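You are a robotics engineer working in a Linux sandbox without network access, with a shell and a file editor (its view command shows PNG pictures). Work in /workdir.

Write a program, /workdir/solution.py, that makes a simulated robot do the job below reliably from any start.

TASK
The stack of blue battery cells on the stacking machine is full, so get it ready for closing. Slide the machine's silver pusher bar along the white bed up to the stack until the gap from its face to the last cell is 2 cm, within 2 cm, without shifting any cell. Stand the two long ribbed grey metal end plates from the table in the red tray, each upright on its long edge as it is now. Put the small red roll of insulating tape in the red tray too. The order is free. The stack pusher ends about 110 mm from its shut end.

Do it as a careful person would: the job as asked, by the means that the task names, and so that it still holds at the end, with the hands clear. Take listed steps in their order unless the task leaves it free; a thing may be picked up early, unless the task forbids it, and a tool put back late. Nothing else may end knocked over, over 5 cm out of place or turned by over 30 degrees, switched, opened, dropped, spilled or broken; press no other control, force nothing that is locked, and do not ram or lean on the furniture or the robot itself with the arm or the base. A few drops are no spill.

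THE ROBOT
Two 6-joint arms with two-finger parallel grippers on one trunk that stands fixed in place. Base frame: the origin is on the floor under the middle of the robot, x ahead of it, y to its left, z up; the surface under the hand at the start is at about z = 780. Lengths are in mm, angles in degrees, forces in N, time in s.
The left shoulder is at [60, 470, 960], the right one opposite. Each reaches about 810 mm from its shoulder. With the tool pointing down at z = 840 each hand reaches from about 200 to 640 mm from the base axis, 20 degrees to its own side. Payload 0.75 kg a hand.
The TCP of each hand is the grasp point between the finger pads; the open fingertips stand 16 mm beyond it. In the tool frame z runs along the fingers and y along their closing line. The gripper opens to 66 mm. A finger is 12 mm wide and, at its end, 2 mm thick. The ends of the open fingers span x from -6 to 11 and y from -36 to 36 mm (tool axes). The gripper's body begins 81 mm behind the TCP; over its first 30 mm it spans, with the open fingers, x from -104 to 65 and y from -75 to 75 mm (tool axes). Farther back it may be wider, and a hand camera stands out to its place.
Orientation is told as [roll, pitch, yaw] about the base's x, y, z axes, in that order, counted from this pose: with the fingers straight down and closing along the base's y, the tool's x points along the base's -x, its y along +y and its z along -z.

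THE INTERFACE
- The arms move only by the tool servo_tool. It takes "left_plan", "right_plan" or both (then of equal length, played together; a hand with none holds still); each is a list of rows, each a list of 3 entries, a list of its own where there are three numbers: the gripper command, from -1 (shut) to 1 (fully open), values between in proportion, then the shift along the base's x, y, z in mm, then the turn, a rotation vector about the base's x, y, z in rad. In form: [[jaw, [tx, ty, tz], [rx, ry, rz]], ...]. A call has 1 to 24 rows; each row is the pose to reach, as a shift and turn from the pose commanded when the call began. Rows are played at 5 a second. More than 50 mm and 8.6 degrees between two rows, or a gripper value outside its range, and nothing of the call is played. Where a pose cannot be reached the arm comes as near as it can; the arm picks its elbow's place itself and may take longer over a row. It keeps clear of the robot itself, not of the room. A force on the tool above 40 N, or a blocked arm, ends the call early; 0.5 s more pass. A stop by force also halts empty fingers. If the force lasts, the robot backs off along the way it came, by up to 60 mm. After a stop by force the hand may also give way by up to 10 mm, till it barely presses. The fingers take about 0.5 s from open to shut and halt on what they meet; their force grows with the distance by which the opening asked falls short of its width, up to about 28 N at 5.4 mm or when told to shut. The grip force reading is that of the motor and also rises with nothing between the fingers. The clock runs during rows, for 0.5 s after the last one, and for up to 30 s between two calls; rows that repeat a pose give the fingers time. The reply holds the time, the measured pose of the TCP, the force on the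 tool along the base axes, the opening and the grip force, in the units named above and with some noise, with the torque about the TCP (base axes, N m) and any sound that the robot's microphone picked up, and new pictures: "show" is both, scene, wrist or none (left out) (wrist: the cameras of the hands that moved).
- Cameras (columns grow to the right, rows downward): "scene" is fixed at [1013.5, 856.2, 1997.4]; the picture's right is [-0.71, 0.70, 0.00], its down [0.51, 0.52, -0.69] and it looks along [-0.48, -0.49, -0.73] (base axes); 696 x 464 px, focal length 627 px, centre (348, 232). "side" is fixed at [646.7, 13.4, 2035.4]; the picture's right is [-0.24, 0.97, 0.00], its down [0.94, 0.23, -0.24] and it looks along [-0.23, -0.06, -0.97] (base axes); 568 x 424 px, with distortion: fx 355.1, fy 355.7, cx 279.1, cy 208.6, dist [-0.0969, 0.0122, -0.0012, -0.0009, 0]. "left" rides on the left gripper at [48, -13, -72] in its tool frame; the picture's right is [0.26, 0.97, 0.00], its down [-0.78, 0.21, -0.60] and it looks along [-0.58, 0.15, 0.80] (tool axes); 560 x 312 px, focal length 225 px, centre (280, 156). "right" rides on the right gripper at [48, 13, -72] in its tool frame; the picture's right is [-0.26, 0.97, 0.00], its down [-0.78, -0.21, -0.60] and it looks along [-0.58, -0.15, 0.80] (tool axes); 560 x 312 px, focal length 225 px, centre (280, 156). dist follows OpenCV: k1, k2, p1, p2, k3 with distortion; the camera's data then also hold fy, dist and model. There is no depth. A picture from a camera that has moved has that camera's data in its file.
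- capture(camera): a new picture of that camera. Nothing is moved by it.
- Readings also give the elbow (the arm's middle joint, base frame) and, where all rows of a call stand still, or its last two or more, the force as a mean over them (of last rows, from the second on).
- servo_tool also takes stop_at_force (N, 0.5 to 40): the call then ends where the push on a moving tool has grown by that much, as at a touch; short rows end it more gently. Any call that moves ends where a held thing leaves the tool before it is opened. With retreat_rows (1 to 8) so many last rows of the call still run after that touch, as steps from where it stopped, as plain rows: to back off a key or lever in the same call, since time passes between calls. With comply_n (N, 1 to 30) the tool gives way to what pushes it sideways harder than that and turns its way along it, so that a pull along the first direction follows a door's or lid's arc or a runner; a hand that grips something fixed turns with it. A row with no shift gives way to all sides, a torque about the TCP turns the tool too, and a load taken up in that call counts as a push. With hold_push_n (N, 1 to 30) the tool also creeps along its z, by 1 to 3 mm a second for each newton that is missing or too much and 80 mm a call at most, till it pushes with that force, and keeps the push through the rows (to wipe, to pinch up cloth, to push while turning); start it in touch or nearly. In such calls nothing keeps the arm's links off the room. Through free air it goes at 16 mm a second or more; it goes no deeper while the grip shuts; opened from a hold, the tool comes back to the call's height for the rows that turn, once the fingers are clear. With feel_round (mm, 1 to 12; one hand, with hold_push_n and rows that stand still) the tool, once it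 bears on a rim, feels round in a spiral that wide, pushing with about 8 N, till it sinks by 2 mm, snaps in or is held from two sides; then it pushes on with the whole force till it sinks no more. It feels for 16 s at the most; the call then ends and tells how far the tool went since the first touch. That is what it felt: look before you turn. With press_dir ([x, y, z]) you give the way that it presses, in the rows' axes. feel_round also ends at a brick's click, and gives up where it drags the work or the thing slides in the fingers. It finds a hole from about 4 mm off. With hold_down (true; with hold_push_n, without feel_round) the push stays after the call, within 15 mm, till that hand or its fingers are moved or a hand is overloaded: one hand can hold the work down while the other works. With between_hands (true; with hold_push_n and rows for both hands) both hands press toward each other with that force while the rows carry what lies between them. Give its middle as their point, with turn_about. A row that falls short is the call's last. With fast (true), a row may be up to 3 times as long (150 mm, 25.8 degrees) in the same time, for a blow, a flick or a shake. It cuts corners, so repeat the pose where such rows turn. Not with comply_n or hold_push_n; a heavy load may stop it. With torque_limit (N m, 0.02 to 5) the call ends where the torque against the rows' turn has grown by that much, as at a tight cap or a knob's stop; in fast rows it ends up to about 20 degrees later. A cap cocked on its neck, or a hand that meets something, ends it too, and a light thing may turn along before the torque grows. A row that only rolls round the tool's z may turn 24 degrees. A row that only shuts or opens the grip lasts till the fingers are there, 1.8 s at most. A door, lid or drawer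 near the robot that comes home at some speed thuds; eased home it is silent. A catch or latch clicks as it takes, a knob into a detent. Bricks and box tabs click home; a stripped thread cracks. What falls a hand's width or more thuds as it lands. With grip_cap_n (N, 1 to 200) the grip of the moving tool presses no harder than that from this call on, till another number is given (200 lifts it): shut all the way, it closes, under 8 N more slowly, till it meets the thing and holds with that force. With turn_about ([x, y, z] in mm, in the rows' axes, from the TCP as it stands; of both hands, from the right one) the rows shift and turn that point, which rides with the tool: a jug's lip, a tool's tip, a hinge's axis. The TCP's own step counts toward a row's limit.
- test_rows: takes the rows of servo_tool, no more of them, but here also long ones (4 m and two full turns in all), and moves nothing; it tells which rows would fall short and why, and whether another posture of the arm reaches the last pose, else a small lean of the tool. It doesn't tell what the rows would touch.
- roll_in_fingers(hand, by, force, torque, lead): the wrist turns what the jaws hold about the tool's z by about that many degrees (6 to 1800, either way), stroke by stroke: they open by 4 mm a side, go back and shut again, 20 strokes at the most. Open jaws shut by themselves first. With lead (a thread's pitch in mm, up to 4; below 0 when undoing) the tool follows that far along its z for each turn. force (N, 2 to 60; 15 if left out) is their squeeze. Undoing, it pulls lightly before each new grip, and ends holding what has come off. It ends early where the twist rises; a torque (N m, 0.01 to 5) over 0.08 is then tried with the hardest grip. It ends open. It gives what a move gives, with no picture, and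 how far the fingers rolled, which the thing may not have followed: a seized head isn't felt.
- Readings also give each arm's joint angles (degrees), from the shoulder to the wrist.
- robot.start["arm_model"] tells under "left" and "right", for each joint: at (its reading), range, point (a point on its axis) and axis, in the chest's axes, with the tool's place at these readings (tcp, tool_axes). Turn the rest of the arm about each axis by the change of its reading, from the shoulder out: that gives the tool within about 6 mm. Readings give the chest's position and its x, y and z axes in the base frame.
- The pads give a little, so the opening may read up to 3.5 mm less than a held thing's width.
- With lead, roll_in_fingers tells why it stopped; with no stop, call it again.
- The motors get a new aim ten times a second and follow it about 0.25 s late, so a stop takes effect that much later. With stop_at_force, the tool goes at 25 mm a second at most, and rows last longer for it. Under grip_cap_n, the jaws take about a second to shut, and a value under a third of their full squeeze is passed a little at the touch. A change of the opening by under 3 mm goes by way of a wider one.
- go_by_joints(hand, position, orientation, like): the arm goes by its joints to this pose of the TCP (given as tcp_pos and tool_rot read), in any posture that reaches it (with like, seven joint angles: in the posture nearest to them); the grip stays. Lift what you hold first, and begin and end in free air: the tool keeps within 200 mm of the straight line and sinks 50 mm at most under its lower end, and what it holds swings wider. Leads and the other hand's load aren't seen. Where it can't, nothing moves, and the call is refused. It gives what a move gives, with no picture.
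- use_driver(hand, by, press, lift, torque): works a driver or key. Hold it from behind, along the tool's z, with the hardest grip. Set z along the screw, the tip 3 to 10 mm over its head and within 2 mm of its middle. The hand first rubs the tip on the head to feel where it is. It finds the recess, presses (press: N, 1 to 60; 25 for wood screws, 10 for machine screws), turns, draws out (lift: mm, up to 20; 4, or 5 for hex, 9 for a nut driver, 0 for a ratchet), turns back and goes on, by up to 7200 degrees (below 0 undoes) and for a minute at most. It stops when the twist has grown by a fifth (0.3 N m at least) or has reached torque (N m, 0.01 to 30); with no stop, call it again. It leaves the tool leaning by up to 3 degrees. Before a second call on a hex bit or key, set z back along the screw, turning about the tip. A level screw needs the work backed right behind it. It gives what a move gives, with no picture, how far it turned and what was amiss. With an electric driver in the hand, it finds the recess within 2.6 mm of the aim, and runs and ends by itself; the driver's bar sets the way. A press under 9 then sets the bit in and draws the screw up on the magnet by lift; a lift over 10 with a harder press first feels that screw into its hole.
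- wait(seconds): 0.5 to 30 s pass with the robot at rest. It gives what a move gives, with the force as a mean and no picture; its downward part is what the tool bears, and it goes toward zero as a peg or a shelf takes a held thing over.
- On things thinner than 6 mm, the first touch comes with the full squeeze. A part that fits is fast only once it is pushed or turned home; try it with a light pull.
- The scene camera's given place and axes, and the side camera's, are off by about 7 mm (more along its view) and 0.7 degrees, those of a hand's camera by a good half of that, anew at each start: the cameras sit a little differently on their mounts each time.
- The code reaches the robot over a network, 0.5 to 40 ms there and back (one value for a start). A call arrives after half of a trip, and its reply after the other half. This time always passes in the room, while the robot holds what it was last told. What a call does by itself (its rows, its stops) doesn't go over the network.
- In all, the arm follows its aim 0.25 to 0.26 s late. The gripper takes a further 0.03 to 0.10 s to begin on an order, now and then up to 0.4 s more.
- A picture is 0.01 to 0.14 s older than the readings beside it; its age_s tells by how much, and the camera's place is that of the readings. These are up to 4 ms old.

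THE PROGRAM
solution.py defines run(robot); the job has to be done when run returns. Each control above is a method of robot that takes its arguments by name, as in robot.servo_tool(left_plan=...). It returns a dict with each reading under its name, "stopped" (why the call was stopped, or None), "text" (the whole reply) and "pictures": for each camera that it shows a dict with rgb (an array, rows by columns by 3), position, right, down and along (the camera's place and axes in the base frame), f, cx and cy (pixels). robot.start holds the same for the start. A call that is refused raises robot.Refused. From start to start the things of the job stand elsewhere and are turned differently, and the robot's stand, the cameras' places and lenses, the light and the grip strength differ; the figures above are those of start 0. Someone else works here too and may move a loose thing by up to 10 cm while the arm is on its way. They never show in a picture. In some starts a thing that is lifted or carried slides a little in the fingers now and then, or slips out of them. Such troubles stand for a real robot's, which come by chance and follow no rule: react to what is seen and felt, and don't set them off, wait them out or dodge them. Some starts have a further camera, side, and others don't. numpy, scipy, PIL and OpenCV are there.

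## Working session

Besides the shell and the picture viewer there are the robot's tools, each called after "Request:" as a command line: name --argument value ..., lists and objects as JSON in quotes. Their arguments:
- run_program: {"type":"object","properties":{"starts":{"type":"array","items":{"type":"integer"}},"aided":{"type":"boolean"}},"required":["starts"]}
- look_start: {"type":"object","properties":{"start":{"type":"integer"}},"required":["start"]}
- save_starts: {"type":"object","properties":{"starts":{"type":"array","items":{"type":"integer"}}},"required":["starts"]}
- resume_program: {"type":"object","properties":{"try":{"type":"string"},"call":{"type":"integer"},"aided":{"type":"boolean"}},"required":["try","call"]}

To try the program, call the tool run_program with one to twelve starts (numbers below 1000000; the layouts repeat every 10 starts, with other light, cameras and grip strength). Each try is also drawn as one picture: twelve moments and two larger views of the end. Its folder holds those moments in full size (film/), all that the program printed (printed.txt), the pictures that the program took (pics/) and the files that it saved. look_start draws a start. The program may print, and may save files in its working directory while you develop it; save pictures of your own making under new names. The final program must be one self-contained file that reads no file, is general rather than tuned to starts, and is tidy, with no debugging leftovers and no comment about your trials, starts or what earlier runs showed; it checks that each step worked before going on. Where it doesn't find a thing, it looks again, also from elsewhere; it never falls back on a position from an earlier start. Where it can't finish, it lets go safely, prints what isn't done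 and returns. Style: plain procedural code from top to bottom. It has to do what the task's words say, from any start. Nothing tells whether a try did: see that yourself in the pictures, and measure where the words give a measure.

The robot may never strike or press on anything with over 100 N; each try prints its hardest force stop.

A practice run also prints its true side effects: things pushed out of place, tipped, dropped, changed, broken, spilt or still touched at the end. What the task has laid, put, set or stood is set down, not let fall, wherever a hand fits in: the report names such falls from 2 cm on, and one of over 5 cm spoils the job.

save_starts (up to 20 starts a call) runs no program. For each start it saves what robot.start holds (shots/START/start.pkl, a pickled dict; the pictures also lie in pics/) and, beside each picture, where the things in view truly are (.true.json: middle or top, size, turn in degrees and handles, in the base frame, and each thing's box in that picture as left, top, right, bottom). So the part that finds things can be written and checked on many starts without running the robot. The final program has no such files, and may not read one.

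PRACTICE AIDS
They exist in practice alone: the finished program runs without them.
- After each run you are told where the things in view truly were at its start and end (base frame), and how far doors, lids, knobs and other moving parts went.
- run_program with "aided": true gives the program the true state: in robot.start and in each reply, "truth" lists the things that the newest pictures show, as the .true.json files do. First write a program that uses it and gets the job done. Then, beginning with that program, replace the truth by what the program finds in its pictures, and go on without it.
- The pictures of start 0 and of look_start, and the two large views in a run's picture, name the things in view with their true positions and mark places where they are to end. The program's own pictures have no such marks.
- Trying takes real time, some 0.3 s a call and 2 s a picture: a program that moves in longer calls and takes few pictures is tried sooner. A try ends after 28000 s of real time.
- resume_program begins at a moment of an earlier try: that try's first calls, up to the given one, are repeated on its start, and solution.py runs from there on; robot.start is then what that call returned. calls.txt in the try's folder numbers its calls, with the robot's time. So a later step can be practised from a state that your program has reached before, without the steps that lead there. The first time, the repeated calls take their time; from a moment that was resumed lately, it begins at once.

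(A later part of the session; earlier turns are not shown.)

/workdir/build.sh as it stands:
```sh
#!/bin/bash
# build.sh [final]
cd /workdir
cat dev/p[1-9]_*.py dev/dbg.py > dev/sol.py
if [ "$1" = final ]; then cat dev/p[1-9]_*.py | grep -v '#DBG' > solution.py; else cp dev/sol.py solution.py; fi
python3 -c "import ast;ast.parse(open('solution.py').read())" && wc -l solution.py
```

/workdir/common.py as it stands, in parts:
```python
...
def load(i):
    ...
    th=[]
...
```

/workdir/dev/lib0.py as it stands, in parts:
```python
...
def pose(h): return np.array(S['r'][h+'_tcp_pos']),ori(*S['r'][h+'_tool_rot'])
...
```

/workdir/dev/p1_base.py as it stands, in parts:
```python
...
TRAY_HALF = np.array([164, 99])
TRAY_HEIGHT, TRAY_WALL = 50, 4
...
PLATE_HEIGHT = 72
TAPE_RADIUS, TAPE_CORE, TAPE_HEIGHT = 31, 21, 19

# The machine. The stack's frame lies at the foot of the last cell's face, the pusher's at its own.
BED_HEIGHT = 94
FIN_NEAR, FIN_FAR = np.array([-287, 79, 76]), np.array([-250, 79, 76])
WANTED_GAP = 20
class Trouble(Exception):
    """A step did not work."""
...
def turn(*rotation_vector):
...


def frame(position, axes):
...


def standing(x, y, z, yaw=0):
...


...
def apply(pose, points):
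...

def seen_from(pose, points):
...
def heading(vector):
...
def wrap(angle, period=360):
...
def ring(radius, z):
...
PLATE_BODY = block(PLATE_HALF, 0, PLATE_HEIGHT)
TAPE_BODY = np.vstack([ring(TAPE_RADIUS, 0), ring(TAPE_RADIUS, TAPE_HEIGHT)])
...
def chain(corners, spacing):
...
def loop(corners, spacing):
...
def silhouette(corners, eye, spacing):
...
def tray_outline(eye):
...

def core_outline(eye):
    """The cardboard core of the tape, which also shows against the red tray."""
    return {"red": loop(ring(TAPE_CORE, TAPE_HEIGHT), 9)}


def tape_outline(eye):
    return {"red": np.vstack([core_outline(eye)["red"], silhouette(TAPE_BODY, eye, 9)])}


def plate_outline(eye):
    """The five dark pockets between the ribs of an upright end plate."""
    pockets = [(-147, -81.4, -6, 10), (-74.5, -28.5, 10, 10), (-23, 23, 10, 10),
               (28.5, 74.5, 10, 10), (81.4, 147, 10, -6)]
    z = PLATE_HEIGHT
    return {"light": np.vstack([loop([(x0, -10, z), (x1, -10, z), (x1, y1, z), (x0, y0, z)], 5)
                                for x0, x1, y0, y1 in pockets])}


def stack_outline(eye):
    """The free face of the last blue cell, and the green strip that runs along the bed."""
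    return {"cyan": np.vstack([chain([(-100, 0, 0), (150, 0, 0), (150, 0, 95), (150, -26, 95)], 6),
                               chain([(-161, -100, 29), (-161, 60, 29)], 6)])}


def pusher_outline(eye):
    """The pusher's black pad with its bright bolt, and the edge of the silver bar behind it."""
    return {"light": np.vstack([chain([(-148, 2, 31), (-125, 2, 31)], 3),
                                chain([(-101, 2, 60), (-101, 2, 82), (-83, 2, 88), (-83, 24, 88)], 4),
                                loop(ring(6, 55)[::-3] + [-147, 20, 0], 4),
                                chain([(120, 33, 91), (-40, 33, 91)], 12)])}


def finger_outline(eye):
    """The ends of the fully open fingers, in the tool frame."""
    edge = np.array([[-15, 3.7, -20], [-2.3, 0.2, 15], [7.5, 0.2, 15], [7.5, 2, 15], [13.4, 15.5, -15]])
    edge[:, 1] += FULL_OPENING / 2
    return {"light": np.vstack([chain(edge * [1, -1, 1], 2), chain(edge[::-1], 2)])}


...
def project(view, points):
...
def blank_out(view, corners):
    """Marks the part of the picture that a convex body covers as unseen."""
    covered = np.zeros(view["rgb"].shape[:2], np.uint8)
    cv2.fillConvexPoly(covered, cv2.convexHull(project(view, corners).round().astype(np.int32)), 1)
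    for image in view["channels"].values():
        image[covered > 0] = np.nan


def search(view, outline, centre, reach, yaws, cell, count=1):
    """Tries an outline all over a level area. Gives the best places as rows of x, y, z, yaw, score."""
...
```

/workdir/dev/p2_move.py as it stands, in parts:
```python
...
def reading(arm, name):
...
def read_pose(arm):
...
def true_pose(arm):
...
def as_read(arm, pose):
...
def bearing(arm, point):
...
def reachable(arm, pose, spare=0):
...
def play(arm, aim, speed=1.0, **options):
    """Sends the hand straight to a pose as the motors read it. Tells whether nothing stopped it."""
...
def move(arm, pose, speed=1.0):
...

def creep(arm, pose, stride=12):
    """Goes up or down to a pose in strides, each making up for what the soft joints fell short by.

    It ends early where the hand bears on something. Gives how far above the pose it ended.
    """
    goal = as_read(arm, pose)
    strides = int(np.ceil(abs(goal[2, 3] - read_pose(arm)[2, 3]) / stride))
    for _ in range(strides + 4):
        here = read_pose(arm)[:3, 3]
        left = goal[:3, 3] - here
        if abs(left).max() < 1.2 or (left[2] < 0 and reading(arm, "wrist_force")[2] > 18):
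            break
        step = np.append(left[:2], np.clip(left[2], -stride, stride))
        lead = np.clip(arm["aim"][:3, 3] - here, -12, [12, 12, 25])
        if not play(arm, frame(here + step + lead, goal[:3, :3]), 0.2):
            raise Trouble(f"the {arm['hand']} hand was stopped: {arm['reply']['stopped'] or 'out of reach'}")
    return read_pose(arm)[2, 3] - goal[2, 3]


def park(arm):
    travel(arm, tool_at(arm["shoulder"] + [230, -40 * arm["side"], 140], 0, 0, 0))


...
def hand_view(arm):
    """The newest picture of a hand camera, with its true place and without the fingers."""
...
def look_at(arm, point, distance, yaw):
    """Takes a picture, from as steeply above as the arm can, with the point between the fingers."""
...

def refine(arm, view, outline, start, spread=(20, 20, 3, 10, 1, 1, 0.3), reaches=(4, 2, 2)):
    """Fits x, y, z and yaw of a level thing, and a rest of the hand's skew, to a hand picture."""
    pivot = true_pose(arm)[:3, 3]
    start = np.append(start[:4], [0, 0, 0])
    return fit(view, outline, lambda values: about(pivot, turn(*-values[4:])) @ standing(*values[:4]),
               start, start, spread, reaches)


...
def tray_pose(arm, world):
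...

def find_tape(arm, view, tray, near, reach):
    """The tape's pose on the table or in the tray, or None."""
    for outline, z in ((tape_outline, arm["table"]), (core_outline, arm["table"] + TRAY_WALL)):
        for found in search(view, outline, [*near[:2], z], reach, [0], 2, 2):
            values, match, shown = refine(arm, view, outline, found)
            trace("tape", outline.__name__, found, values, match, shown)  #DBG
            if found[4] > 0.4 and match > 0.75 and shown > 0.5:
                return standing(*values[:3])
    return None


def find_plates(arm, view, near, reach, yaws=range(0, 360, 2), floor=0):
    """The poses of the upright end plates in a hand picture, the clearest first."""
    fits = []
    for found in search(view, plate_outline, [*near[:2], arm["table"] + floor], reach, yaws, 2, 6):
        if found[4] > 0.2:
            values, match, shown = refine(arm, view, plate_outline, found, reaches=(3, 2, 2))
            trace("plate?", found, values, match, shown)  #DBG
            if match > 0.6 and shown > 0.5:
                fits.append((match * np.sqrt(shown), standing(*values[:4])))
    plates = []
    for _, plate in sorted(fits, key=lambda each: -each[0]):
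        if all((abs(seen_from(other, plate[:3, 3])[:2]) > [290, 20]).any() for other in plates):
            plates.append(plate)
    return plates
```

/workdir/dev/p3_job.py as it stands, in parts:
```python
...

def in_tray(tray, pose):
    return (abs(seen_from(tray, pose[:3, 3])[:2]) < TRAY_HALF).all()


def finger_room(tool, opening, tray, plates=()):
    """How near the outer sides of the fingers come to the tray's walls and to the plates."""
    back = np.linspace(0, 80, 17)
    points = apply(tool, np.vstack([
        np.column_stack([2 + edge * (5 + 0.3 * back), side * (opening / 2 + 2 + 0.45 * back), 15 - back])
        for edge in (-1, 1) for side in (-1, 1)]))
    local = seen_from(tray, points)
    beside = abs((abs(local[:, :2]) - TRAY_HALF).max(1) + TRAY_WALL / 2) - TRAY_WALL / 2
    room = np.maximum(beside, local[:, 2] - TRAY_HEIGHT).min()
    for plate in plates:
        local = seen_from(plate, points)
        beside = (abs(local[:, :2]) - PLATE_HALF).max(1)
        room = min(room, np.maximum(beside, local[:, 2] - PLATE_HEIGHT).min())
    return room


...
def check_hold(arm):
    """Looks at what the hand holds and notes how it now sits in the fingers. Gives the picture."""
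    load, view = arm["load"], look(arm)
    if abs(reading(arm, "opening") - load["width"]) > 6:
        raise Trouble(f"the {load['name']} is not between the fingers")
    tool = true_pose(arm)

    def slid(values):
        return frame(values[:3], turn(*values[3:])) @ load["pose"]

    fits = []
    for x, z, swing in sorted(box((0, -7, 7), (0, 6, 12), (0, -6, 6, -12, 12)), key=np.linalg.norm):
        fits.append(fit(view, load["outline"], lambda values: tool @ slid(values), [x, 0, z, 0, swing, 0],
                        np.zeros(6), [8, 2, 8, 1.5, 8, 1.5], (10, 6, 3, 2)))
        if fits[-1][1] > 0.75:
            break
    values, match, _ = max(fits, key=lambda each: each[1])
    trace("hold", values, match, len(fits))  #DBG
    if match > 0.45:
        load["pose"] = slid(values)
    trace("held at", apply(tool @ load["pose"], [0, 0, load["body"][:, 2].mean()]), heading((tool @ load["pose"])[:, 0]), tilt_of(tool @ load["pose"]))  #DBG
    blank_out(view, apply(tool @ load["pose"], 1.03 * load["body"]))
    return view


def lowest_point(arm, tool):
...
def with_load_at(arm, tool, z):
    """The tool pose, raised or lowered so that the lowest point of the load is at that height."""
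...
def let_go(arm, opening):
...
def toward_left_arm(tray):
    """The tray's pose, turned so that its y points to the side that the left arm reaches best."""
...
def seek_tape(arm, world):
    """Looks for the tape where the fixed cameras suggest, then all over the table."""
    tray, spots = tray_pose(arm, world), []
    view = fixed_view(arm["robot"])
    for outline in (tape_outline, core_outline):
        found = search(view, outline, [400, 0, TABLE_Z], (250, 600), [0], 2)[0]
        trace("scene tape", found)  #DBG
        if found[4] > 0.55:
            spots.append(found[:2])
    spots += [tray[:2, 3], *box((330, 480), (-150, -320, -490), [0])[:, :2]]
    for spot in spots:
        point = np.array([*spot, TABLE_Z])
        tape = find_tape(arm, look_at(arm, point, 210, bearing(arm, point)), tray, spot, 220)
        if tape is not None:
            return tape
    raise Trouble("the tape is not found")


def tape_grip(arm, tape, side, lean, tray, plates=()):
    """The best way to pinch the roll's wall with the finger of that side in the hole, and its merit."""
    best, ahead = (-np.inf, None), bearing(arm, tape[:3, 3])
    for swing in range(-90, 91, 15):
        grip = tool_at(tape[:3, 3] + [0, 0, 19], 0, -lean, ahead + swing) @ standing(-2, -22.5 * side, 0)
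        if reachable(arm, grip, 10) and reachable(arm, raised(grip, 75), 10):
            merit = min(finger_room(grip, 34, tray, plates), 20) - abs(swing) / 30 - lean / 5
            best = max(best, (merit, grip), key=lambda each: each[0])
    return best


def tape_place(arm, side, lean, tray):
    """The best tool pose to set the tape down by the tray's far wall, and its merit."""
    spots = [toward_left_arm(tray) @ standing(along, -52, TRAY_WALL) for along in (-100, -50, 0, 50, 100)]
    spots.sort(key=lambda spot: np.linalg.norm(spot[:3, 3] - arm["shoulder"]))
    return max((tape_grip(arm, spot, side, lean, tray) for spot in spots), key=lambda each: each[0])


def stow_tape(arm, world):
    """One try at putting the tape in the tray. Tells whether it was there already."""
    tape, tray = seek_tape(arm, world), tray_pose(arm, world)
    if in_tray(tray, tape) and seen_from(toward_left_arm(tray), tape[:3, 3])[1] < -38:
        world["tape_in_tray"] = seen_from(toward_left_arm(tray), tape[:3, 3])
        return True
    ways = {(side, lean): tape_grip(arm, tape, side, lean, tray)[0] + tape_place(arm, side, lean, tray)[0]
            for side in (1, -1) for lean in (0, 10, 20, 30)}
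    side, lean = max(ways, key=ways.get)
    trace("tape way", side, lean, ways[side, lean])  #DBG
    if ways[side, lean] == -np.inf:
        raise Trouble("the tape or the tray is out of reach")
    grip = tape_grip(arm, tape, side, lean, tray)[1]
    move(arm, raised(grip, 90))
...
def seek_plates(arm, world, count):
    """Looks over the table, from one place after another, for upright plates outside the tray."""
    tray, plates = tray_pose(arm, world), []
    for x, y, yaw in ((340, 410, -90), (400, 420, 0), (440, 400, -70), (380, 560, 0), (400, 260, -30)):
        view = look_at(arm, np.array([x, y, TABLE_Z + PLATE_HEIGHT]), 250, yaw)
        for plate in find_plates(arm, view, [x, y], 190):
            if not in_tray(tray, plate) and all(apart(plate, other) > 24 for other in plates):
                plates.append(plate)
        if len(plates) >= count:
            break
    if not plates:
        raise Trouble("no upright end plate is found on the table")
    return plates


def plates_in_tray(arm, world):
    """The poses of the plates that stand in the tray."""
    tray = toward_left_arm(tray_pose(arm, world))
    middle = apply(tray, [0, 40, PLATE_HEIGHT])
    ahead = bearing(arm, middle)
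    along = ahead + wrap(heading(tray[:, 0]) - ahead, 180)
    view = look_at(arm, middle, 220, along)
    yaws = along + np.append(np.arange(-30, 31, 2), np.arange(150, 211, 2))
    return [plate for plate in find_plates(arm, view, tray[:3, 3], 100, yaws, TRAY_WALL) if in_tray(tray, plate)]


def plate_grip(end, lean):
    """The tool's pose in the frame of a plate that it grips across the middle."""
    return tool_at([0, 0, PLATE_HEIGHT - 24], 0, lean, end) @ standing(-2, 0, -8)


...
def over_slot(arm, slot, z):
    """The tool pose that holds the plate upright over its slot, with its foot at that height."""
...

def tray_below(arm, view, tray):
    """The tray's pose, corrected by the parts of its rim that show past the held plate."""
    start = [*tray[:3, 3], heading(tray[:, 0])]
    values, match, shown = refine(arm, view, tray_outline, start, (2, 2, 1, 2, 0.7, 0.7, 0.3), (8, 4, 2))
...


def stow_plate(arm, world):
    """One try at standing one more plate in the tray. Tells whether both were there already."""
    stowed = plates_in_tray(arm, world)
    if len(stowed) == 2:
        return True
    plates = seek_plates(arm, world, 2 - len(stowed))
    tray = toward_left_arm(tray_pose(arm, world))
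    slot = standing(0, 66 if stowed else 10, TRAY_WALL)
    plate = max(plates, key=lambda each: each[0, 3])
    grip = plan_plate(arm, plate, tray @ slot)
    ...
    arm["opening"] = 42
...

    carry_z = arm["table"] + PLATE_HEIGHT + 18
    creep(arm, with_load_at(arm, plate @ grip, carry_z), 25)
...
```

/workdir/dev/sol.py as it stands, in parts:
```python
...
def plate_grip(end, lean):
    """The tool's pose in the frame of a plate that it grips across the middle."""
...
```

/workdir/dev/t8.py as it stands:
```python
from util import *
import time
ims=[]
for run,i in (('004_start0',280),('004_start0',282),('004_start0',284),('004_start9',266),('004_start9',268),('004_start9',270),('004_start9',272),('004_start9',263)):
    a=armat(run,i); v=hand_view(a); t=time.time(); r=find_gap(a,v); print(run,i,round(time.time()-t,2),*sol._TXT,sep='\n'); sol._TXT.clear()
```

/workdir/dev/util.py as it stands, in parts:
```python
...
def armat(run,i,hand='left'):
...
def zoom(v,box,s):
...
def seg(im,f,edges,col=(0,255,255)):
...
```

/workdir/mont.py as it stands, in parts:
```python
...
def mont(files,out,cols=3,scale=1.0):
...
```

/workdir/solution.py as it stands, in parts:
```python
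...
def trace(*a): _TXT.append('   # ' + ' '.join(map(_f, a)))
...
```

View /workdir/pics/a.png

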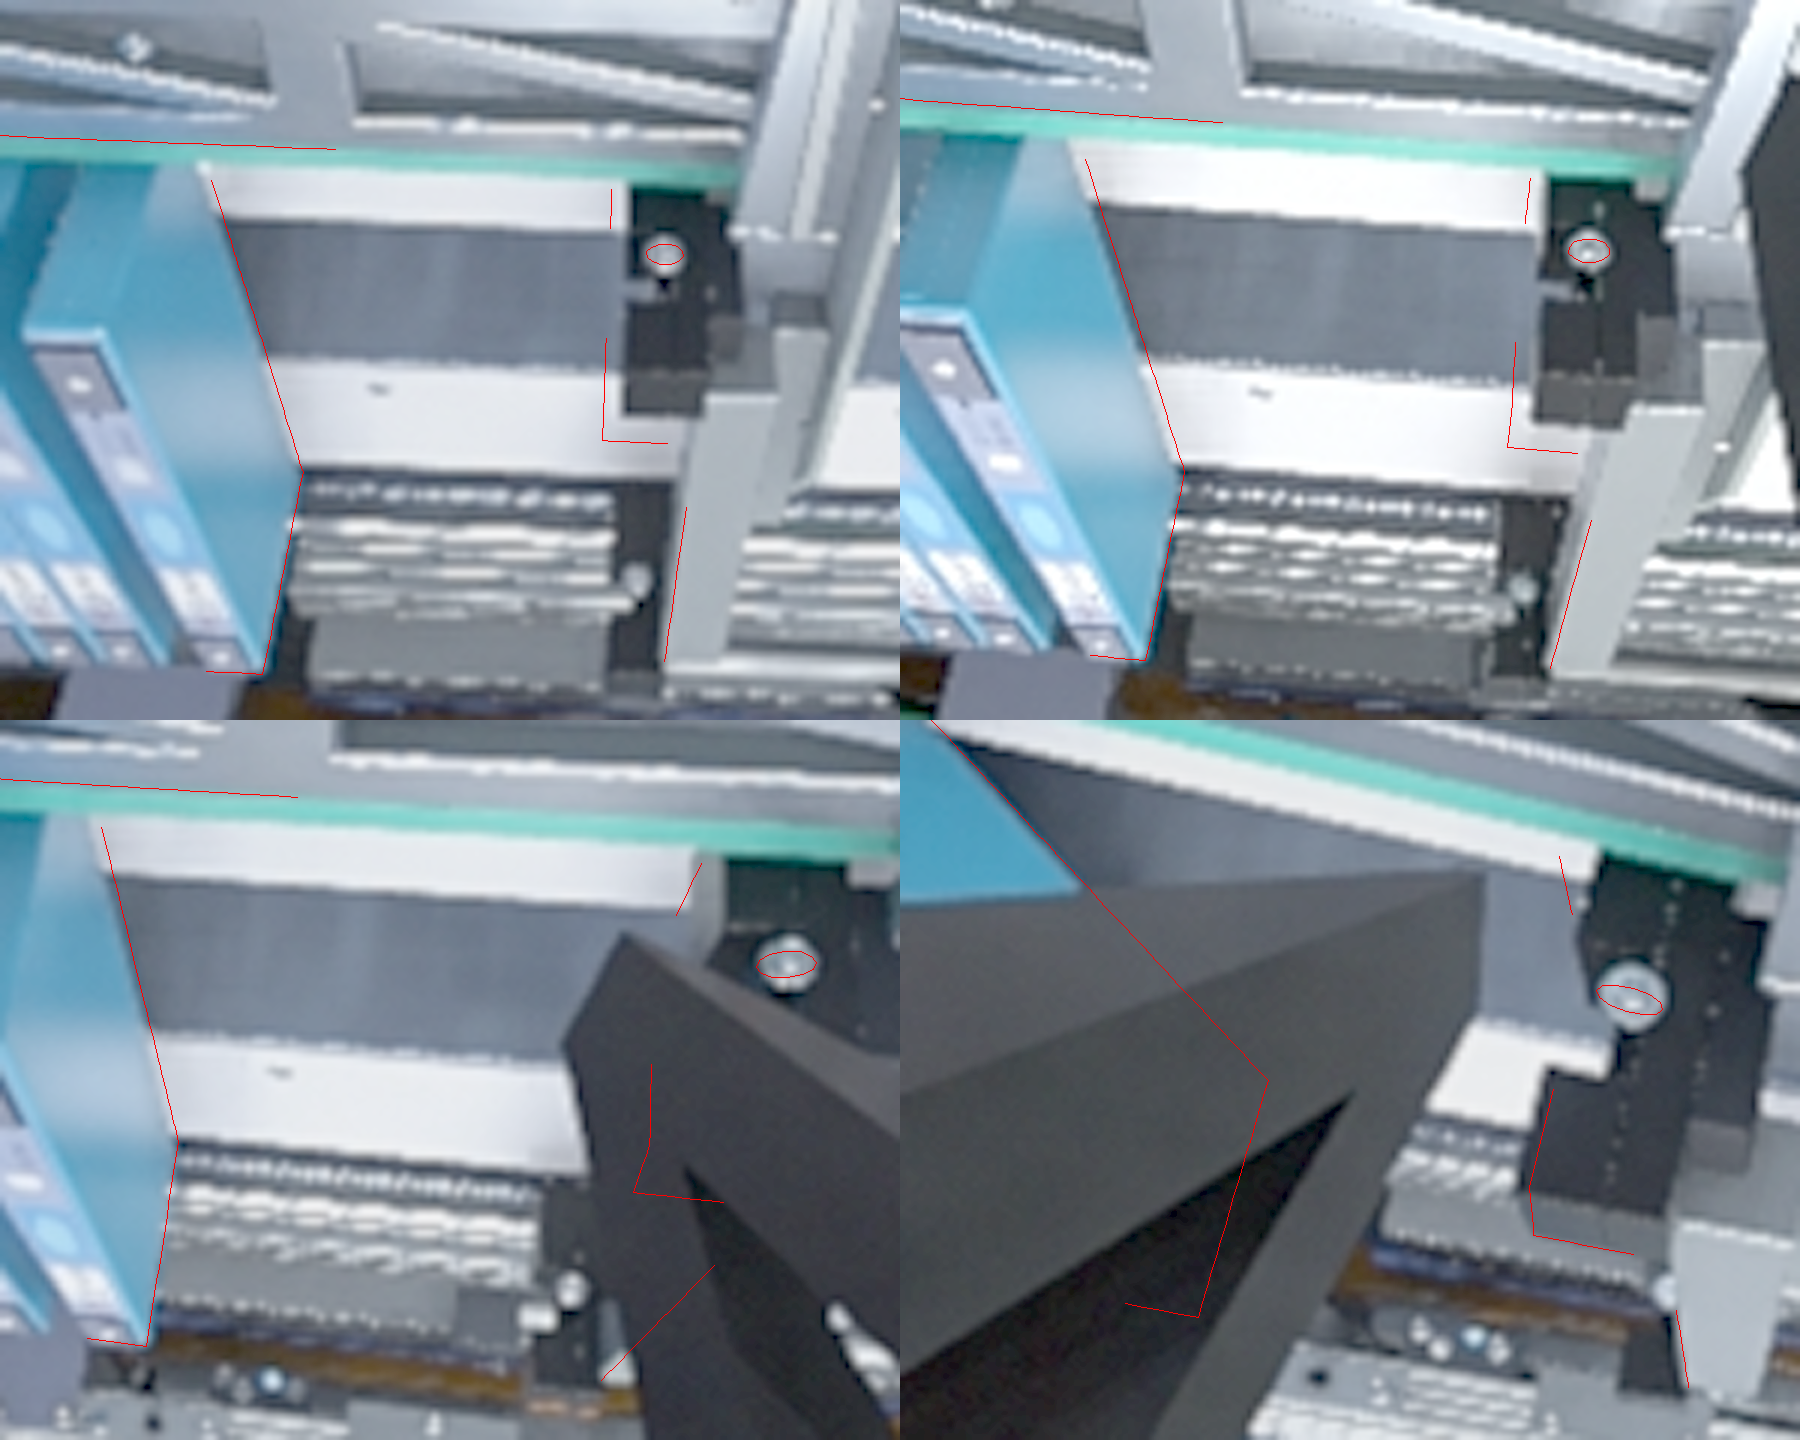

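```bash
cd /workdir && python3 - <<'E'
p='dev/p1_base.py'; s=open(p).read()
a=s.index('    return {"light": np.vstack([chain([(-148, 2, 31)'); b=s.index("def finger_outline")
s=s[:a]+'''    bolt = apply(frame([-147, 20, 55], turn(0, -50, 0)), ring(6.8, 0)[::-3])
    return {"light": np.vstack([chain([(-146, 8, 30), (-146, 8, 46)], 2), loop(bolt, 4),
                                chain([(-141, 8, 70), (-141, 8, 94), (-117, 8, 94), (-117, 28, 94)], 4),
                                chain([(120, 33, 91), (-40, 33, 91)], 16)])}


'''+s[b:]
s=s.replace("(-161, -100, 29), (-161, 60, 29)","(-159, -100, 29), (-159, 50, 29)")
s=s.replace('''    covered = np.zeros(view["rgb"].shape[:2], np.uint8)
    cv2.fillConvexPoly(covered, cv2.convexHull(project(view, corners).round().astype(np.int32)), 1)''','''    points = np.linspace(corners[:, None], corners[None], 30).reshape(-1, 3)
    pixels = project(view, points[seen_from(view["pose"], points)[:, 2] > 5])
    covered = np.zeros(view["rgb"].shape[:2], np.uint8)
    cv2.fillConvexPoly(covered, cv2.convexHull(pixels.round().astype(np.int32)), 1)''')
open(p,'w').write(s)
E
./build.sh; python3 dev/t8.py | paste -sd' ' | sed 's/004_/\n/g'; grep -n -B3 "tray below" runs/004_start0/trace.txt | cut -c1-200 | head -30
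```

```text
948 solution.py

start0 280 1.08    # stack [-20.0 -156.0 21.0] 0.80 [938.2 79.2 875.1 -0.00 0.86 1.7 -0.03] 0.69 0.93    # pusher [0.46 146.9 4.2] 1.00 0.79 1.00 
start0 282 0.87    # stack [40.0 -96.0 -21.0] 0.80 [954.5 84.8 874.9 -0.06 0.15 0.63 0.47] 0.83 0.99    # pusher [0.06 150.2 3.8] 0.36 1.00 0.36 
start0 284 0.71    # stack [60.0 -243.0 -27.0] 0.39 [961.2 78.4 874.5 0.03 0.11 -0.48 -0.24] 0.82 0.39    # pusher [-0.06 157.0 3.6] 0.90 0.72 1.00 
start9 266 0.92    # stack [20.0 -183.0 -21.0] 0.84 [937.9 77.9 876.7 -0.07 0.77 -0.03 0.52] 0.71 0.94    # pusher [0.60 147.2 3.1] 0.99 0.79 1.00 
start9 268 0.73    # stack [0.00 -156.0 -6.0] 0.78 [936.7 80.0 876.8 -0.09 0.32 0.53 0.69] 0.68 0.87    # pusher [0.26 145.9 2.0] 0.98 0.81 1.00 
start9 270 0.92    # stack [0.00 -102.0 -6.0] 0.86 [935.8 85.6 876.8 -0.13 0.24 0.96 1.0] 0.85 0.99    # pusher [0.38 143.4 -0.42] 0.47 0.82 0.47 
start9 272 0.68    # stack [60.0 -261.0 -39.0] 0.49 [944.9 77.6 876.3 0.01 -0.30 -0.56 -0.08] 0.87 0.44    # pusher [0.60 152.1 -0.55] 0.87 0.49 1.00 
start9 263 0.68    # stack [0.00 0.00 42.0] 0.23 [982.6 -53.7 877.1 -0.00 -0.08 2.1 0.03] 0.18 1.00
431-188 l t198 d[0 0 0] p[392 114.7 924.5] r[-3.8 1.6 -9.9] F[-13  14  -8] o25.9 PIC TRUE plate [389.0, 117.0, 903.0] 80.0 1
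432-   # hold [-0.20 1.8 2.9 0.32 -0.28 0.45] 0.88 1
433-   # held at [388.1 116.3 903.7] -8.37 0.53
434:   # tray below [389.0 102.1 780.7 -7.7 -0.43 0.03 -0.01] [0.16 1.2 -0.19 0.34] 0.88 0.06
--
442-196 l t204 d[0 0 0] p[393.7 111.7 902.1] r[-3.3 2.2 -9.2] F[-13  11  -7] o25.9 PIC TRUE plate [390.0, 114.0, 881.0] 81.0 1
443-   # hold [-0.30 -0.22 -0.21 -0.09 0.01 -0.01] 0.90 1
444-   # held at [389.8 113.2 881.6] -7.64 1.34
445:   # tray below [389.0 102.2 780.7 -7.4 -0.42 0.00 -0.01] [0.17 1.3 -0.23 0.67] 1.00 0.05
--
451-202 l t210 d[0 0 0] p[392.6 111 866.4] r[-3.7 1.4 -8.8] F[ 3 -3  2] o25.9 PIC TRUE plate [389.0, 112.0, 845.0] 81.0 1
452-   # hold [0.25 0.10 0.19 0.12 0.02 -0.03] 0.91 1
453-   # held at [388.8 112.4 845.6] -7.25 0.47
454:   # tray below [389.1 103.1 781.0 -7.1 -0.59 0.16 -0.02] [0.29 2.2 0.13 0.93] 0.85 0.10
--
523-245 l t253 d[0 0 0] p[400.5 171 927.1] r[-3.7 1.4 -10.1] F[-13  11  -7] o25.6 PIC TRUE plate [397.0, 173.0, 904.0] 80.0 1
524-   # hold [-0.05 1.8 4.4 0.25 -0.27 0.35] 0.91 1
525-   # held at [396.4 172.5 904.6] -8.53 0.29
526:   # tray below [388.8 101.2 780.8 -7.8 -0.17 -0.00 -0.00] [0.04 0.29 -0.07 0.23] 1.00 0.05
--
534-253 l t260 d[0 0 0] p[401.1 165.2 904.7] r[-3.1 2.4 -9.1] F[-11  10  -7] o25.6 PIC TRUE plate [397.0, 168.0, 881.0] 81.0 2
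535-   # hold [-0.04 -0.03 0.04 -0.06 0.01 0.05] 0.90 1
536-   # held at [396.6 166.9 882.3] -7.53 1.43
537:   # tray below [388.9 101.3 780.8 -7.8 -0.21 0.00 -0.00] [0.05 0.40 -0.11 0.22] 1.00 0.01
--
543-259 l t265 d[0 0 0] p[401.8 165.2 868.6] r[-3.6 1.5 -9.2] F[ 1 -3  2] o25.6 PIC TRUE plate [398.0, 167.0, 845.0] 80.0 1
544-   # hold [-0.26 0.34 0.35 0.09 -0.05 -0.07] 0.92 1
545-   # held at [398.0 166.9 845.7] -7.60 0.35
546:   # tray below [388.8 100.9 780.9 -8.0 0.00 0.00 0.00] [0.00 0.00 0.00 0.00] 0.00 0.00
```

```bash
cd /workdir && sed -i 's/np.array(\[-287, 79, 76\]), np.array(\[-250, 79, 76\])/np.array([-278, 79, 76]), np.array([-240, 79, 76])/' dev/p1_base.py && ./build.sh && cat > dev/t10.py <<'E'
from util import *
ims=[]
for i in (188,196,202,245,253,259):
    a=armat('004_start0',i); v=hand_view(a); tool=true_pose(a)
    P=tool@np.linalg.inv(plate_grip(0,0))
    blank_out(v,apply(P,1.03*PLATE_BODY))
    im,f=zoom(v,(0,0,560,312),1)
    im[np.isnan(v['channels']['red'])]//=2; im[np.isnan(v['channels']['red']),0]+=80
    T=standing(389,101,781,-8)
    seg(im,f,apply(T,tray_outline(seen_from(T,v['pose'][:3,3]))['red']))
    ims.append(im)
mont(ims,'/workdir/pics/a.png',3,1)
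E
python3 dev/t10.py
```

```text
948 solution.py
```

View /workdir/pics/a.png

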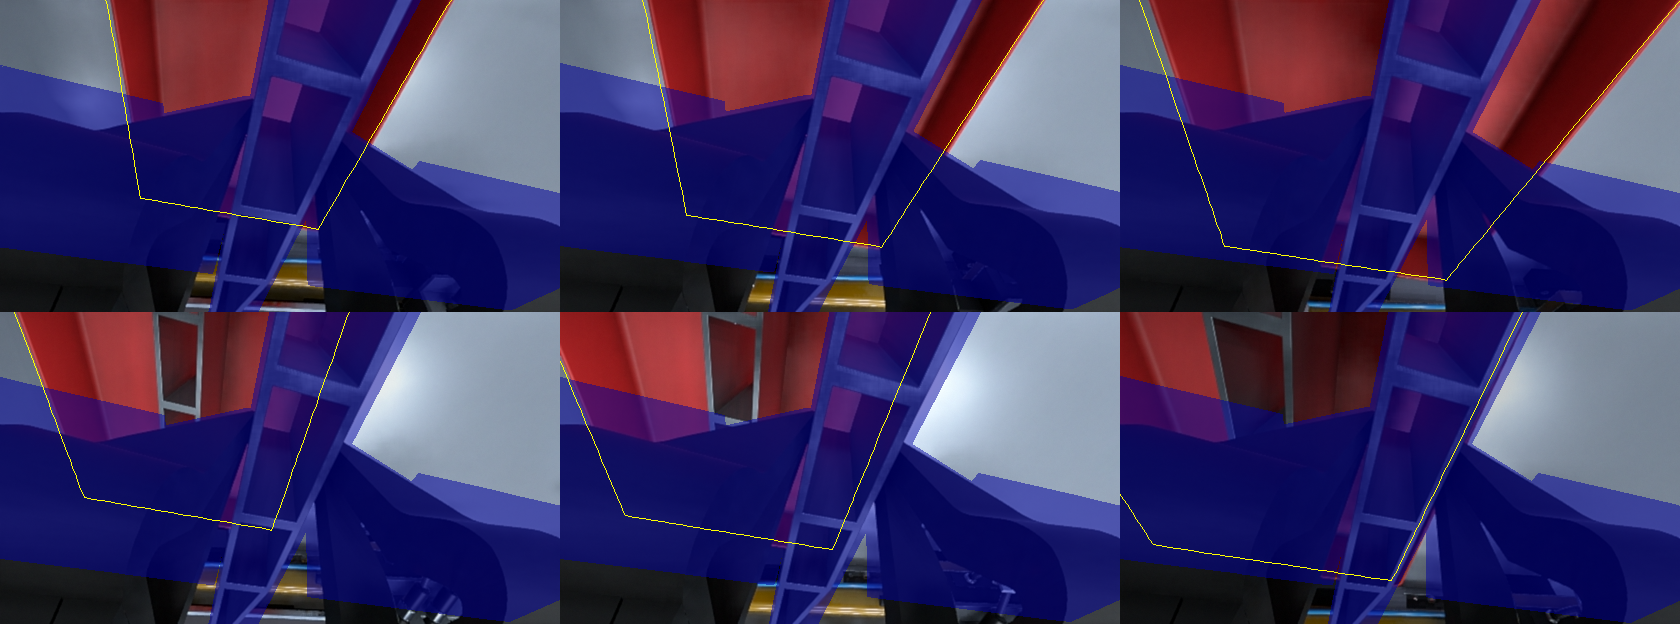

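```bash
cd /workdir && python3 - <<'E'
p='dev/p2_move.py'; s=open(p).read()
a=s.index("def creep("); b=s.index("def park(")
s=s[:a]+'''def creep(arm, pose, stride=12):
    """Goes to a pose in strides, each making up for what the soft joints fell short by.

    On the way down it ends where the hand bears on something. Gives how far above the pose it ended.
    """
    goal, start = as_read(arm, pose), read_pose(arm)[:3, 3]
    strides = max(1, int(np.ceil(abs(goal[:3, 3] - start).max() / stride)))
    line = np.linspace(start, goal[:3, 3], strides + 1)[1:]
    if np.linalg.norm(goal[:2, 3] - start[:2]) < 25:
        line[:, :2] = goal[:2, 3]
    for point in (*line, *line[[-1] * 4]):
        here = read_pose(arm)[:3, 3]
        bearing_on = goal[2, 3] < start[2] - 1 and reading(arm, "wrist_force")[2] > 18
        if abs(goal[:3, 3] - here).max() < 1.2 or bearing_on:
            break
        lead = np.clip(arm["aim"][:3, 3] - here, [-12, -25, -12], [12, 25, 25])
        if not play(arm, frame(point + lead, goal[:3, :3]), 0.2):
            raise Trouble(f"the {arm['hand']} hand was stopped: {arm['reply']['stopped'] or 'out of reach'}")
    return read_pose(arm)[2, 3] - goal[2, 3]


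'''+s[b:]
a=s.index("def find_tape("); b=s.index("def find_plates(")
s=s[:a]+'''def in_tray(tray, point):
    return (abs(seen_from(tray, point)[:2]) < TRAY_HALF).all()


def find_tape(arm, view, tray, near, reach):
    """The pose of the tape lying on the table or in the tray, or None."""
    for found in search(view, tape_outline, [*near[:2], arm["table"]], reach, [0], 2, 3):
        found[2] += TRAY_WALL * in_tray(tray, found[:3])
        values, match, shown = refine(arm, view, tape_outline, found, (6, 3, 2))
        trace("tape", found, values, match, shown)  #DBG
        if found[4] > 0.5 and match > 0.8 and shown > 0.5:
            return standing(*values[:3])
    return None


'''+s[b:]
s=s.replace("def refine(arm, view, outline, start, spread=(20, 20, 3, 10, 1, 1, 0.3), reaches=(4, 2, 2)):","def refine(arm, view, outline, start, reaches):")
s=s.replace("               start, start, spread, reaches)","               start, start, (20, 20, 3, 10, 1, 1, 0.3), reaches)")
s=s.replace("found, reaches=(3, 2, 2))","found, (3, 2, 2))")
open(p,'w').write(s)

p='dev/p1_base.py'; s=open(p).read()
a=s.index("def core_outline"); b=s.index("def plate_outline")
s=s[:a]+'''def tape_outline(eye):
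    """The cardboard core of the tape, which also shows against the red tray."""
    return {"red": loop(ring(TAPE_CORE, TAPE_HEIGHT), 9)}


def whole_tape_outline(eye):
    return {"red": np.vstack([tape_outline(eye)["red"], silhouette(TAPE_BODY, eye, 9)])}


'''+s[b:]
s=s.replace("TAPE_RADIUS, TAPE_CORE, TAPE_HEIGHT = 31, 21, 19\n","TAPE_RADIUS, TAPE_CORE, TAPE_HEIGHT = 31, 21, 19\nTAPE_LANE, FIRST_PLATE_LANE, LANE_WIDTH = -52, 10, 56\n")
open(p,'w').write(s)

p='dev/p3_job.py'; s=open(p).read()
a=s.index("def in_tray"); b=s.index("def finger_room"); s=s[:a]+s[b:]
s=s.replace("for outline in (tape_outline, core_outline):","for outline in (whole_tape_outline, tape_outline):").replace("core_outline","tape_outline")
s=s.replace("-22.5 * side","-23.5 * side").replace("standing(along, -52, TRAY_WALL)","standing(along, TAPE_LANE, TRAY_WALL)")
s=s.replace('''    if in_tray(tray, tape) and seen_from(toward_left_arm(tray), tape[:3, 3])[1] < -38:
        world["tape_in_tray"] = seen_from(toward_left_arm(tray), tape[:3, 3])
''','''    if in_tray(tray, tape[:3, 3]) and seen_from(toward_left_arm(tray), tape[:3, 3])[1] < TAPE_LANE + 14:
''')
s=s.replace("in_tray(tray, plate)","in_tray(tray, plate[:3, 3])")
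s=s.replace("notes how it now sits in the fingers. Gives the picture.","notes how it now sits in the fingers. Gives its pose.")
s=s.replace('''    blank_out(view, apply(tool @ load["pose"], 1.03 * load["body"]))
    return view
''','''    return tool @ load["pose"]
''')
a=s.index("def plates_in_tray"); b=s.index("def plate_grip")
s=s[:a]+'''def look_into_tray(arm, world):
    """The tray's pose, the plates that stand in it, and the tape if it shows there."""
    tray = toward_left_arm(tray_pose(arm, world))
    middle = apply(tray, [0, 10, PLATE_HEIGHT])
    ahead = bearing(arm, middle)
    along = ahead + wrap(heading(tray[:, 0]) - ahead, 180)
    view = look_at(arm, middle, 220, along)
    yaws = along + np.append(np.arange(-30, 31, 2), np.arange(150, 211, 2))
    plates = find_plates(arm, view, middle, 100, yaws, TRAY_WALL)
    trace("tray", tray[:3, 3], heading(tray[:, 0]), *refine(arm, view, tray_outline, [*tray[:3, 3], heading(tray[:, 0])], (8, 4, 2)))  #DBG
    return tray, [plate for plate in plates if in_tray(tray, plate[:3, 3])], find_tape(arm, view, tray, middle, 170)


def free_lane(tray, plates, tape):
    """Where across the tray the next plate has room, with the fingers beside it."""
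    taken = [seen_from(tray, plate[:3, 3])[1] for plate in plates]
    taken.append(TAPE_LANE if tape is None else seen_from(tray, tape[:3, 3])[1])
    lanes = np.arange(-68, 69)
    room = np.minimum(abs(lanes[:, None] - taken).min(1), LANE_WIDTH)
    if room.max() < LANE_WIDTH - 10:
        raise Trouble("there is no room for an end plate in the tray")
    return lanes[(100 * room - abs(lanes - FIRST_PLATE_LANE)).argmax()]


'''+s[b:]
a=s.index("def tray_below"); b=s.index("def stow_plate")
s=s[:a]+'''def lower_into_slot(arm, world, slot):
    """Stands the held plate in the tray. If an end catches on the rim, it lifts and tries further along."""
    for _ in range(5):
        tray = toward_left_arm(tray_pose(arm, world))
        move(arm, over_slot(arm, tray @ slot, tray[2, 3] + PLATE_HEIGHT + 26), 0.5)
        check_hold(arm)
        if not np.allclose(tray, toward_left_arm(tray_pose(arm, world))):
            continue
        for height in (TRAY_HEIGHT + 14, TRAY_HEIGHT - 18):
            short = creep(arm, over_slot(arm, tray @ slot, tray[2, 3] + height), 10)
            plate = check_hold(arm)
        lean = -np.degrees(plate[:3, 2] @ tray[:3, 0])
        trace("lean", lean, short, seen_from(tray, plate[:3, 3]))  #DBG
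        if short < 8 and abs(lean) < 3.5:
            creep(arm, over_slot(arm, tray @ slot, tray[2, 3] + TRAY_WALL - 2), 10)
            check_hold(arm)
            trace("foot", lowest_point(arm, true_pose(arm)) - tray[2, 3] - TRAY_WALL)  #DBG
            if lowest_point(arm, true_pose(arm)) < tray[2, 3] + TRAY_WALL + 10:
                return
        creep(arm, with_load_at(arm, true_pose(arm), tray[2, 3] + TRAY_HEIGHT + 10), 15)
        slot = standing(-9 * np.sign(lean), 0, 0) @ slot
    raise Trouble("the end plate does not come down to the tray's floor")


'''+s[b:]
s=s.replace('''    stowed = plates_in_tray(arm, world)
''','''    tray, stowed, tape = look_into_tray(arm, world)
''').replace('''    plates = seek_plates(arm, world, 2 - len(stowed))
    tray = toward_left_arm(tray_pose(arm, world))
    slot = standing(0, 66 if stowed else 10, TRAY_WALL)
''','''    slot = standing(0, free_lane(tray, stowed, tape), TRAY_WALL)
    plates = seek_plates(arm, world, 2 - len(stowed))
''')
a=s.index('    carry_z = arm["table"] + PLATE_HEIGHT + 18')
s=s[:a]+'''    lifted = with_load_at(arm, plate @ grip, arm["table"] + PLATE_HEIGHT + 18)
    creep(arm, lifted, 25)
    clear_of_machine = standing(min(0, 370 - plate[0, 3]), 0, 8) @ lifted
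    if reachable(arm, clear_of_machine):
        move(arm, clear_of_machine, 0.5)
    check_hold(arm)
    lower_into_slot(arm, world, slot)
    let_go(arm, 42)
    return False


'''
open(p,'w').write(s)

p='dev/p1_base.py'; s=open(p).read()
s=s.replace('''    points = np.linspace(corners[:, None], corners[None], 30).reshape(-1, 3)
    pixels = project(view, points[seen_from(view["pose"], points)[:, 2] > 5])
    covered = np.zeros(view["rgb"].shape[:2], np.uint8)
    cv2.fillConvexPoly(covered, cv2.convexHull(pixels.round().astype(np.int32)), 1)''','''    covered = np.zeros(view["rgb"].shape[:2], np.uint8)
    cv2.fillConvexPoly(covered, cv2.convexHull(project(view, corners).round().astype(np.int32)), 1)''')
open(p,'w').write(s)
E
./build.sh; grep -n "core_outline\|plates_in_tray" solution.py
```

```text
970 solution.py
```

Request:
run_program --starts '[1,3,4]' --aided true

```text
start 1: the program ran to its end; ended at 117 s after 120 calls; force stops 0; side effects: none; picture: runs/005_start1/film.png
truly, at the start (base frame, mm): stack pusher middle [788.0, 301.0, 899.0], slid to -150.0 (shut 90.0, open -500.0); ribbed end plate middle [283.0, 400.0, 816.0], turned 0.0 degrees; reject tray middle [345.0, 70.0, 805.0], turned -90.0 degrees; ribbed end plate middle [353.0, 400.0, 816.0], turned 0.0 degrees; insulating tape middle [364.0, -160.0, 789.0], turned -127.0 degrees; stack press button middle [560.0, -485.0, 832.0], slid to -0.0 (shut 0.0, open 5.0); pusher back button middle [560.0, -430.0, 832.0], slid to -0.0 (shut 0.0, open 5.0); busbar middle [425.0, 563.0, 787.0], turned -87.0 degrees; cell call button middle [560.0, -540.0, 832.0], slid to -0.0 (shut 0.0, open 5.0); busbar middle [473.0, 563.0, 787.0], turned -91.0 degrees; clamp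 switch middle [560.0, -608.0, 838.0], turned to -45.0 degrees (shut -45.0, open 45.0)
truly, at the end (base frame, mm): stack pusher middle [788.0, 301.0, 899.0], slid to -150.0 (shut 90.0, open -500.0); ribbed end plate middle [283.0, 400.0, 816.0], turned 0.0 degrees; reject tray middle [345.0, 70.0, 805.0], turned -90.0 degrees; ribbed end plate middle [332.0, 72.0, 820.0], turned -1.0 degrees; insulating tape middle [398.0, -35.0, 793.0], turned -84.0 degrees; busbar middle [425.0, 563.0, 787.0], turned -87.0 degrees; pusher back button middle [560.0, -430.0, 832.0], slid to -0.0 (shut 0.0, open 5.0); stack press button middle [560.0, -485.0, 832.0], slid to -0.0 (shut 0.0, open 5.0); busbar middle [473.0, 563.0, 787.0], turned -91.0 degrees; busbar middle [425.0, 619.0, 787.0], turned -93.0 degrees; cell call button middle [560.0, -540.0, 832.0], slid to -0.0 (shut 0.0, open 5.0); busbar tray middle [450.0, 620.0, 790.0], turned -90.0 degrees; busbar middle [473.0, 619.0, 787.0], turned -94.0 degrees; clamp switch middle [560.0, -608.0, 838.0], turned to -45.0 degrees (shut -45.0, open 45.0); busbar middle [425.0, 675.0, 787.0], turned -94.0 degrees; busbar middle [473.0, 675.0, 787.0], turned -89.0 degrees
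truly, parts that move: stack pusher slides from 90 (shut) to -500 (open) mm: -150 at the start, -150 to -150 on the way, -150 at the end; stack press button slides from 0 (shut) to 5 (open) mm: -0 at the start, -0 to -0 on the way, -0 at the end; pusher back button slides from 0 (shut) to 5 (open) mm: -0 at the start, -0 to -0 on the way, -0 at the end; cell call button slides from 0 (shut) to 5 (open) mm: -0 at the start, -0 to -0 on the way, -0 at the end; clamp switch turns from -45 (shut) to 45 (open) degrees: -45 at the start, -45 to -45 on the way, -45 at the end
ck (most recent call last):
  File "solution.py", line 967, in run
    try: _run(_Robot(robot))
         ~~~~^^^^^^^^^^^^^^^
  File "solution.py", line 925, in run
    trouble = keep_trying(step, arm, world, tries)
  File "solution.py", line 909, in keep_trying
    if step(arm, world):
       ~~~~^^^^^^^^^^^^
  File "solution.py", line 876, in close_pusher
    stack, gap = measure_gap(arm, world)
                 ~~~~~~~~~~~^^^^^^^^^^^^
  File "solution.py", line 865, in measure_gap
    for y in (*world["gap_at"], 235, 300, 100, 170, 370, 30):
               ~~~~~^^^^^^^^^^
KeyError: 'gap_at'

start 3: the program ran to its end; ended at 127 s after 124 calls; force stops 0; side effects: none; picture: runs/005_start3/film.png
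truly, at the start (base frame, mm): stack pusher middle [788.0, 301.0, 899.0], slid to -150.0 (shut 90.0, open -500.0); ribbed end plate middle [283.0, 400.0, 816.0], turned 0.0 degrees; reject tray middle [393.0, 94.0, 805.0], turned -171.0 degrees; ribbed end plate middle [441.0, 383.0, 816.0], turned -140.0 degrees; insulating tape middle [361.0, -123.0, 789.0], turned -130.0 degrees; stack press button middle [560.0, -485.0, 832.0], slid to -0.0 (shut 0.0, open 5.0); pusher back button middle [560.0, -430.0, 832.0], slid to -0.0 (shut 0.0, open 5.0); cell call button middle [560.0, -540.0, 832.0], slid to -0.0 (shut 0.0, open 5.0); clamp switch middle [560.0, -608.0, 838.0], turned to -45.0 degrees (shut -45.0, open 45.0); busbar middle [425.0, 563.0, 787.0], turned -87.0 degrees
truly, at the end (base frame, mm): stack pusher middle [788.0, 301.0, 899.0], slid to -150.0 (shut 90.0, open -500.0); ribbed end plate middle [283.0, 400.0, 816.0], turned 0.0 degrees; reject tray middle [393.0, 94.0, 805.0], turned -171.0 degrees; ribbed end plate middle [389.0, 98.0, 820.0], turned -82.0 degrees; insulating tape middle [303.0, 22.0, 793.0], turned -170.0 degrees; busbar middle [425.0, 563.0, 787.0], turned -87.0 degrees; pusher back button middle [560.0, -430.0, 832.0], slid to -0.0 (shut 0.0, open 5.0); stack press button middle [560.0, -485.0, 832.0], slid to -0.0 (shut 0.0, open 5.0); busbar middle [473.0, 563.0, 787.0], turned -91.0 degrees; busbar middle [425.0, 619.0, 787.0], turned -93.0 degrees; cell call button middle [560.0, -540.0, 832.0], slid to -0.0 (shut 0.0, open 5.0); busbar tray middle [450.0, 620.0, 790.0], turned -90.0 degrees; busbar middle [473.0, 619.0, 787.0], turned -94.0 degrees; clamp switch middle [560.0, -608.0, 838.0], turned to -45.0 degrees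 (shut -45.0, open 45.0); busbar middle [425.0, 675.0, 787.0], turned -94.0 degrees; busbar middle [473.0, 675.0, 787.0], turned -89.0 degrees
truly, parts that move: stack pusher slides from 90 (shut) to -500 (open) mm: -150 at the start, -150 to -150 on the way, -150 at the end; stack press button slides from 0 (shut) to 5 (open) mm: -0 at the start, -0 to -0 on the way, -0 at the end; pusher back button slides from 0 (shut) to 5 (open) mm: -0 at the start, -0 to -0 on the way, -0 at the end; cell call button slides from 0 (shut) to 5 (open) mm: -0 at the start, -0 to -0 on the way, -0 at the end; clamp switch turns from -45 (shut) to 45 (open) degrees: -45 at the start, -45 to -45 on the way, -45 at the end; middle cupboard left door turns from 0 (shut) to 110 (open) degrees: 0 at the start, 0 to 0 on the way, 0 at the end
ck (most recent call last):
  File "solution.py", line 967, in run
    try: _run(_Robot(robot))
         ~~~~^^^^^^^^^^^^^^^
  File "solution.py", line 925, in run
    trouble = keep_trying(step, arm, world, tries)
  File "solution.py", line 909, in keep_trying
    if step(arm, world):
       ~~~~^^^^^^^^^^^^
  File "solution.py", line 876, in close_pusher
    stack, gap = measure_gap(arm, world)
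                 ~~~~~~~~~~~^^^^^^^^^^^^
  File "solution.py", line 865, in measure_gap
    for y in (*world["gap_at"], 235, 300, 100, 170, 370, 30):
               ~~~~~^^^^^^^^^^
KeyError: 'gap_at'

start 4: the program ran to its end; ended at 177 s after 176 calls; force stops 0; side effects: none; picture: runs/005_start4/film.png
truly, at the start (base frame, mm): stack pusher middle [788.0, 351.0, 899.0], slid to -150.0 (shut 90.0, open -500.0); ribbed end plate middle [311.0, 429.0, 816.0], turned -7.0 degrees; reject tray middle [412.0, 111.0, 805.0], turned -7.0 degrees; ribbed end plate middle [383.0, 394.0, 816.0], turned 5.0 degrees; insulating tape middle [337.0, -216.0, 789.0], turned 175.0 degrees; main switch middle [325.0, -757.0, 852.0], turned to 0.0 degrees (shut -90.0, open 0.0); cell call button middle [560.0, -490.0, 832.0], slid to -0.0 (shut 0.0, open 5.0); stack press button middle [560.0, -435.0, 832.0], slid to -0.0 (shut 0.0, open 5.0); clamp switch middle [560.0, -558.0, 838.0], turned to -45.0 degrees (shut -45.0, open 45.0); pusher back button middle [560.0, -380.0, 832.0], slid to -0.0 (shut 0.0, open 5.0)
truly, at the end (base frame, mm): stack pusher middle [788.0, 351.0, 899.0], slid to -150.0 (shut 90.0, open -500.0); ribbed end plate middle [411.0, 178.0, 820.0], turned 84.0 degrees; reject tray middle [412.0, 111.0, 805.0], turned -7.0 degrees; ribbed end plate middle [402.0, 121.0, 820.0], turned 84.0 degrees; insulating tape middle [301.0, 74.0, 793.0], turned -155.0 degrees; stack press button middle [560.0, -435.0, 832.0], slid to -0.0 (shut 0.0, open 5.0); cell call button middle [560.0, -490.0, 832.0], slid to -0.0 (shut 0.0, open 5.0); pusher back button middle [560.0, -380.0, 832.0], slid to -0.0 (shut 0.0, open 5.0);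 busbar middle [425.0, 613.0, 787.0], turned -87.0 degrees; clamp switch middle [560.0, -558.0, 838.0], turned to -45.0 degrees (shut -45.0, open 45.0); main switch middle [325.0, -757.0, 852.0], turned to 0.0 degrees (shut -90.0, open 0.0); busbar middle [473.0, 613.0, 787.0], turned -91.0 degrees; busbar middle [425.0, 669.0, 787.0], turned -93.0 degrees; busbar tray middle [450.0, 670.0, 790.0], turned -90.0 degrees; busbar middle [473.0, 669.0, 787.0], turned -94.0 degrees
truly, parts that move: stack pusher slides from 90 (shut) to -500 (open) mm: -150 at the start, -150 to -150 on the way, -150 at the end; main switch turns from -90 (shut) to 0 (open) degrees: 0 at the start, 0 to 0 on the way, 0 at the end; cell call button slides from 0 (shut) to 5 (open) mm: -0 at the start, -0 to -0 on the way, -0 at the end; stack press button slides from 0 (shut) to 5 (open) mm: -0 at the start, -0 to -0 on the way, -0 at the end; clamp switch turns from -45 (shut) to 45 (open) degrees: -45 at the start, -45 to -45 on the way, -45 at the end; pusher back button slides from 0 (shut) to 5 (open) mm: -0 at the start, -0 to -0 on the way, -0 at the end; middle cupboard left door turns from 0 (shut) to 110 (open) degrees: 0 at the start, 0 to 0 on the way, 0 at the end
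ck (most recent call last):
  File "solution.py", line 967, in run
    try: _run(_Robot(robot))
         ~~~~^^^^^^^^^^^^^^^
  File "solution.py", line 925, in run
    trouble = keep_trying(step, arm, world, tries)
  File "solution.py", line 909, in keep_trying
    if step(arm, world):
       ~~~~^^^^^^^^^^^^
  File "solution.py", line 876, in close_pusher
    stack, gap = measure_gap(arm, world)
                 ~~~~~~~~~~~^^^^^^^^^^^^
  File "solution.py", line 865, in measure_gap
    for y in (*world["gap_at"], 235, 300, 100, 170, 370, 30):
               ~~~~~^^^^^^^^^^
KeyError: 'gap_at'
```

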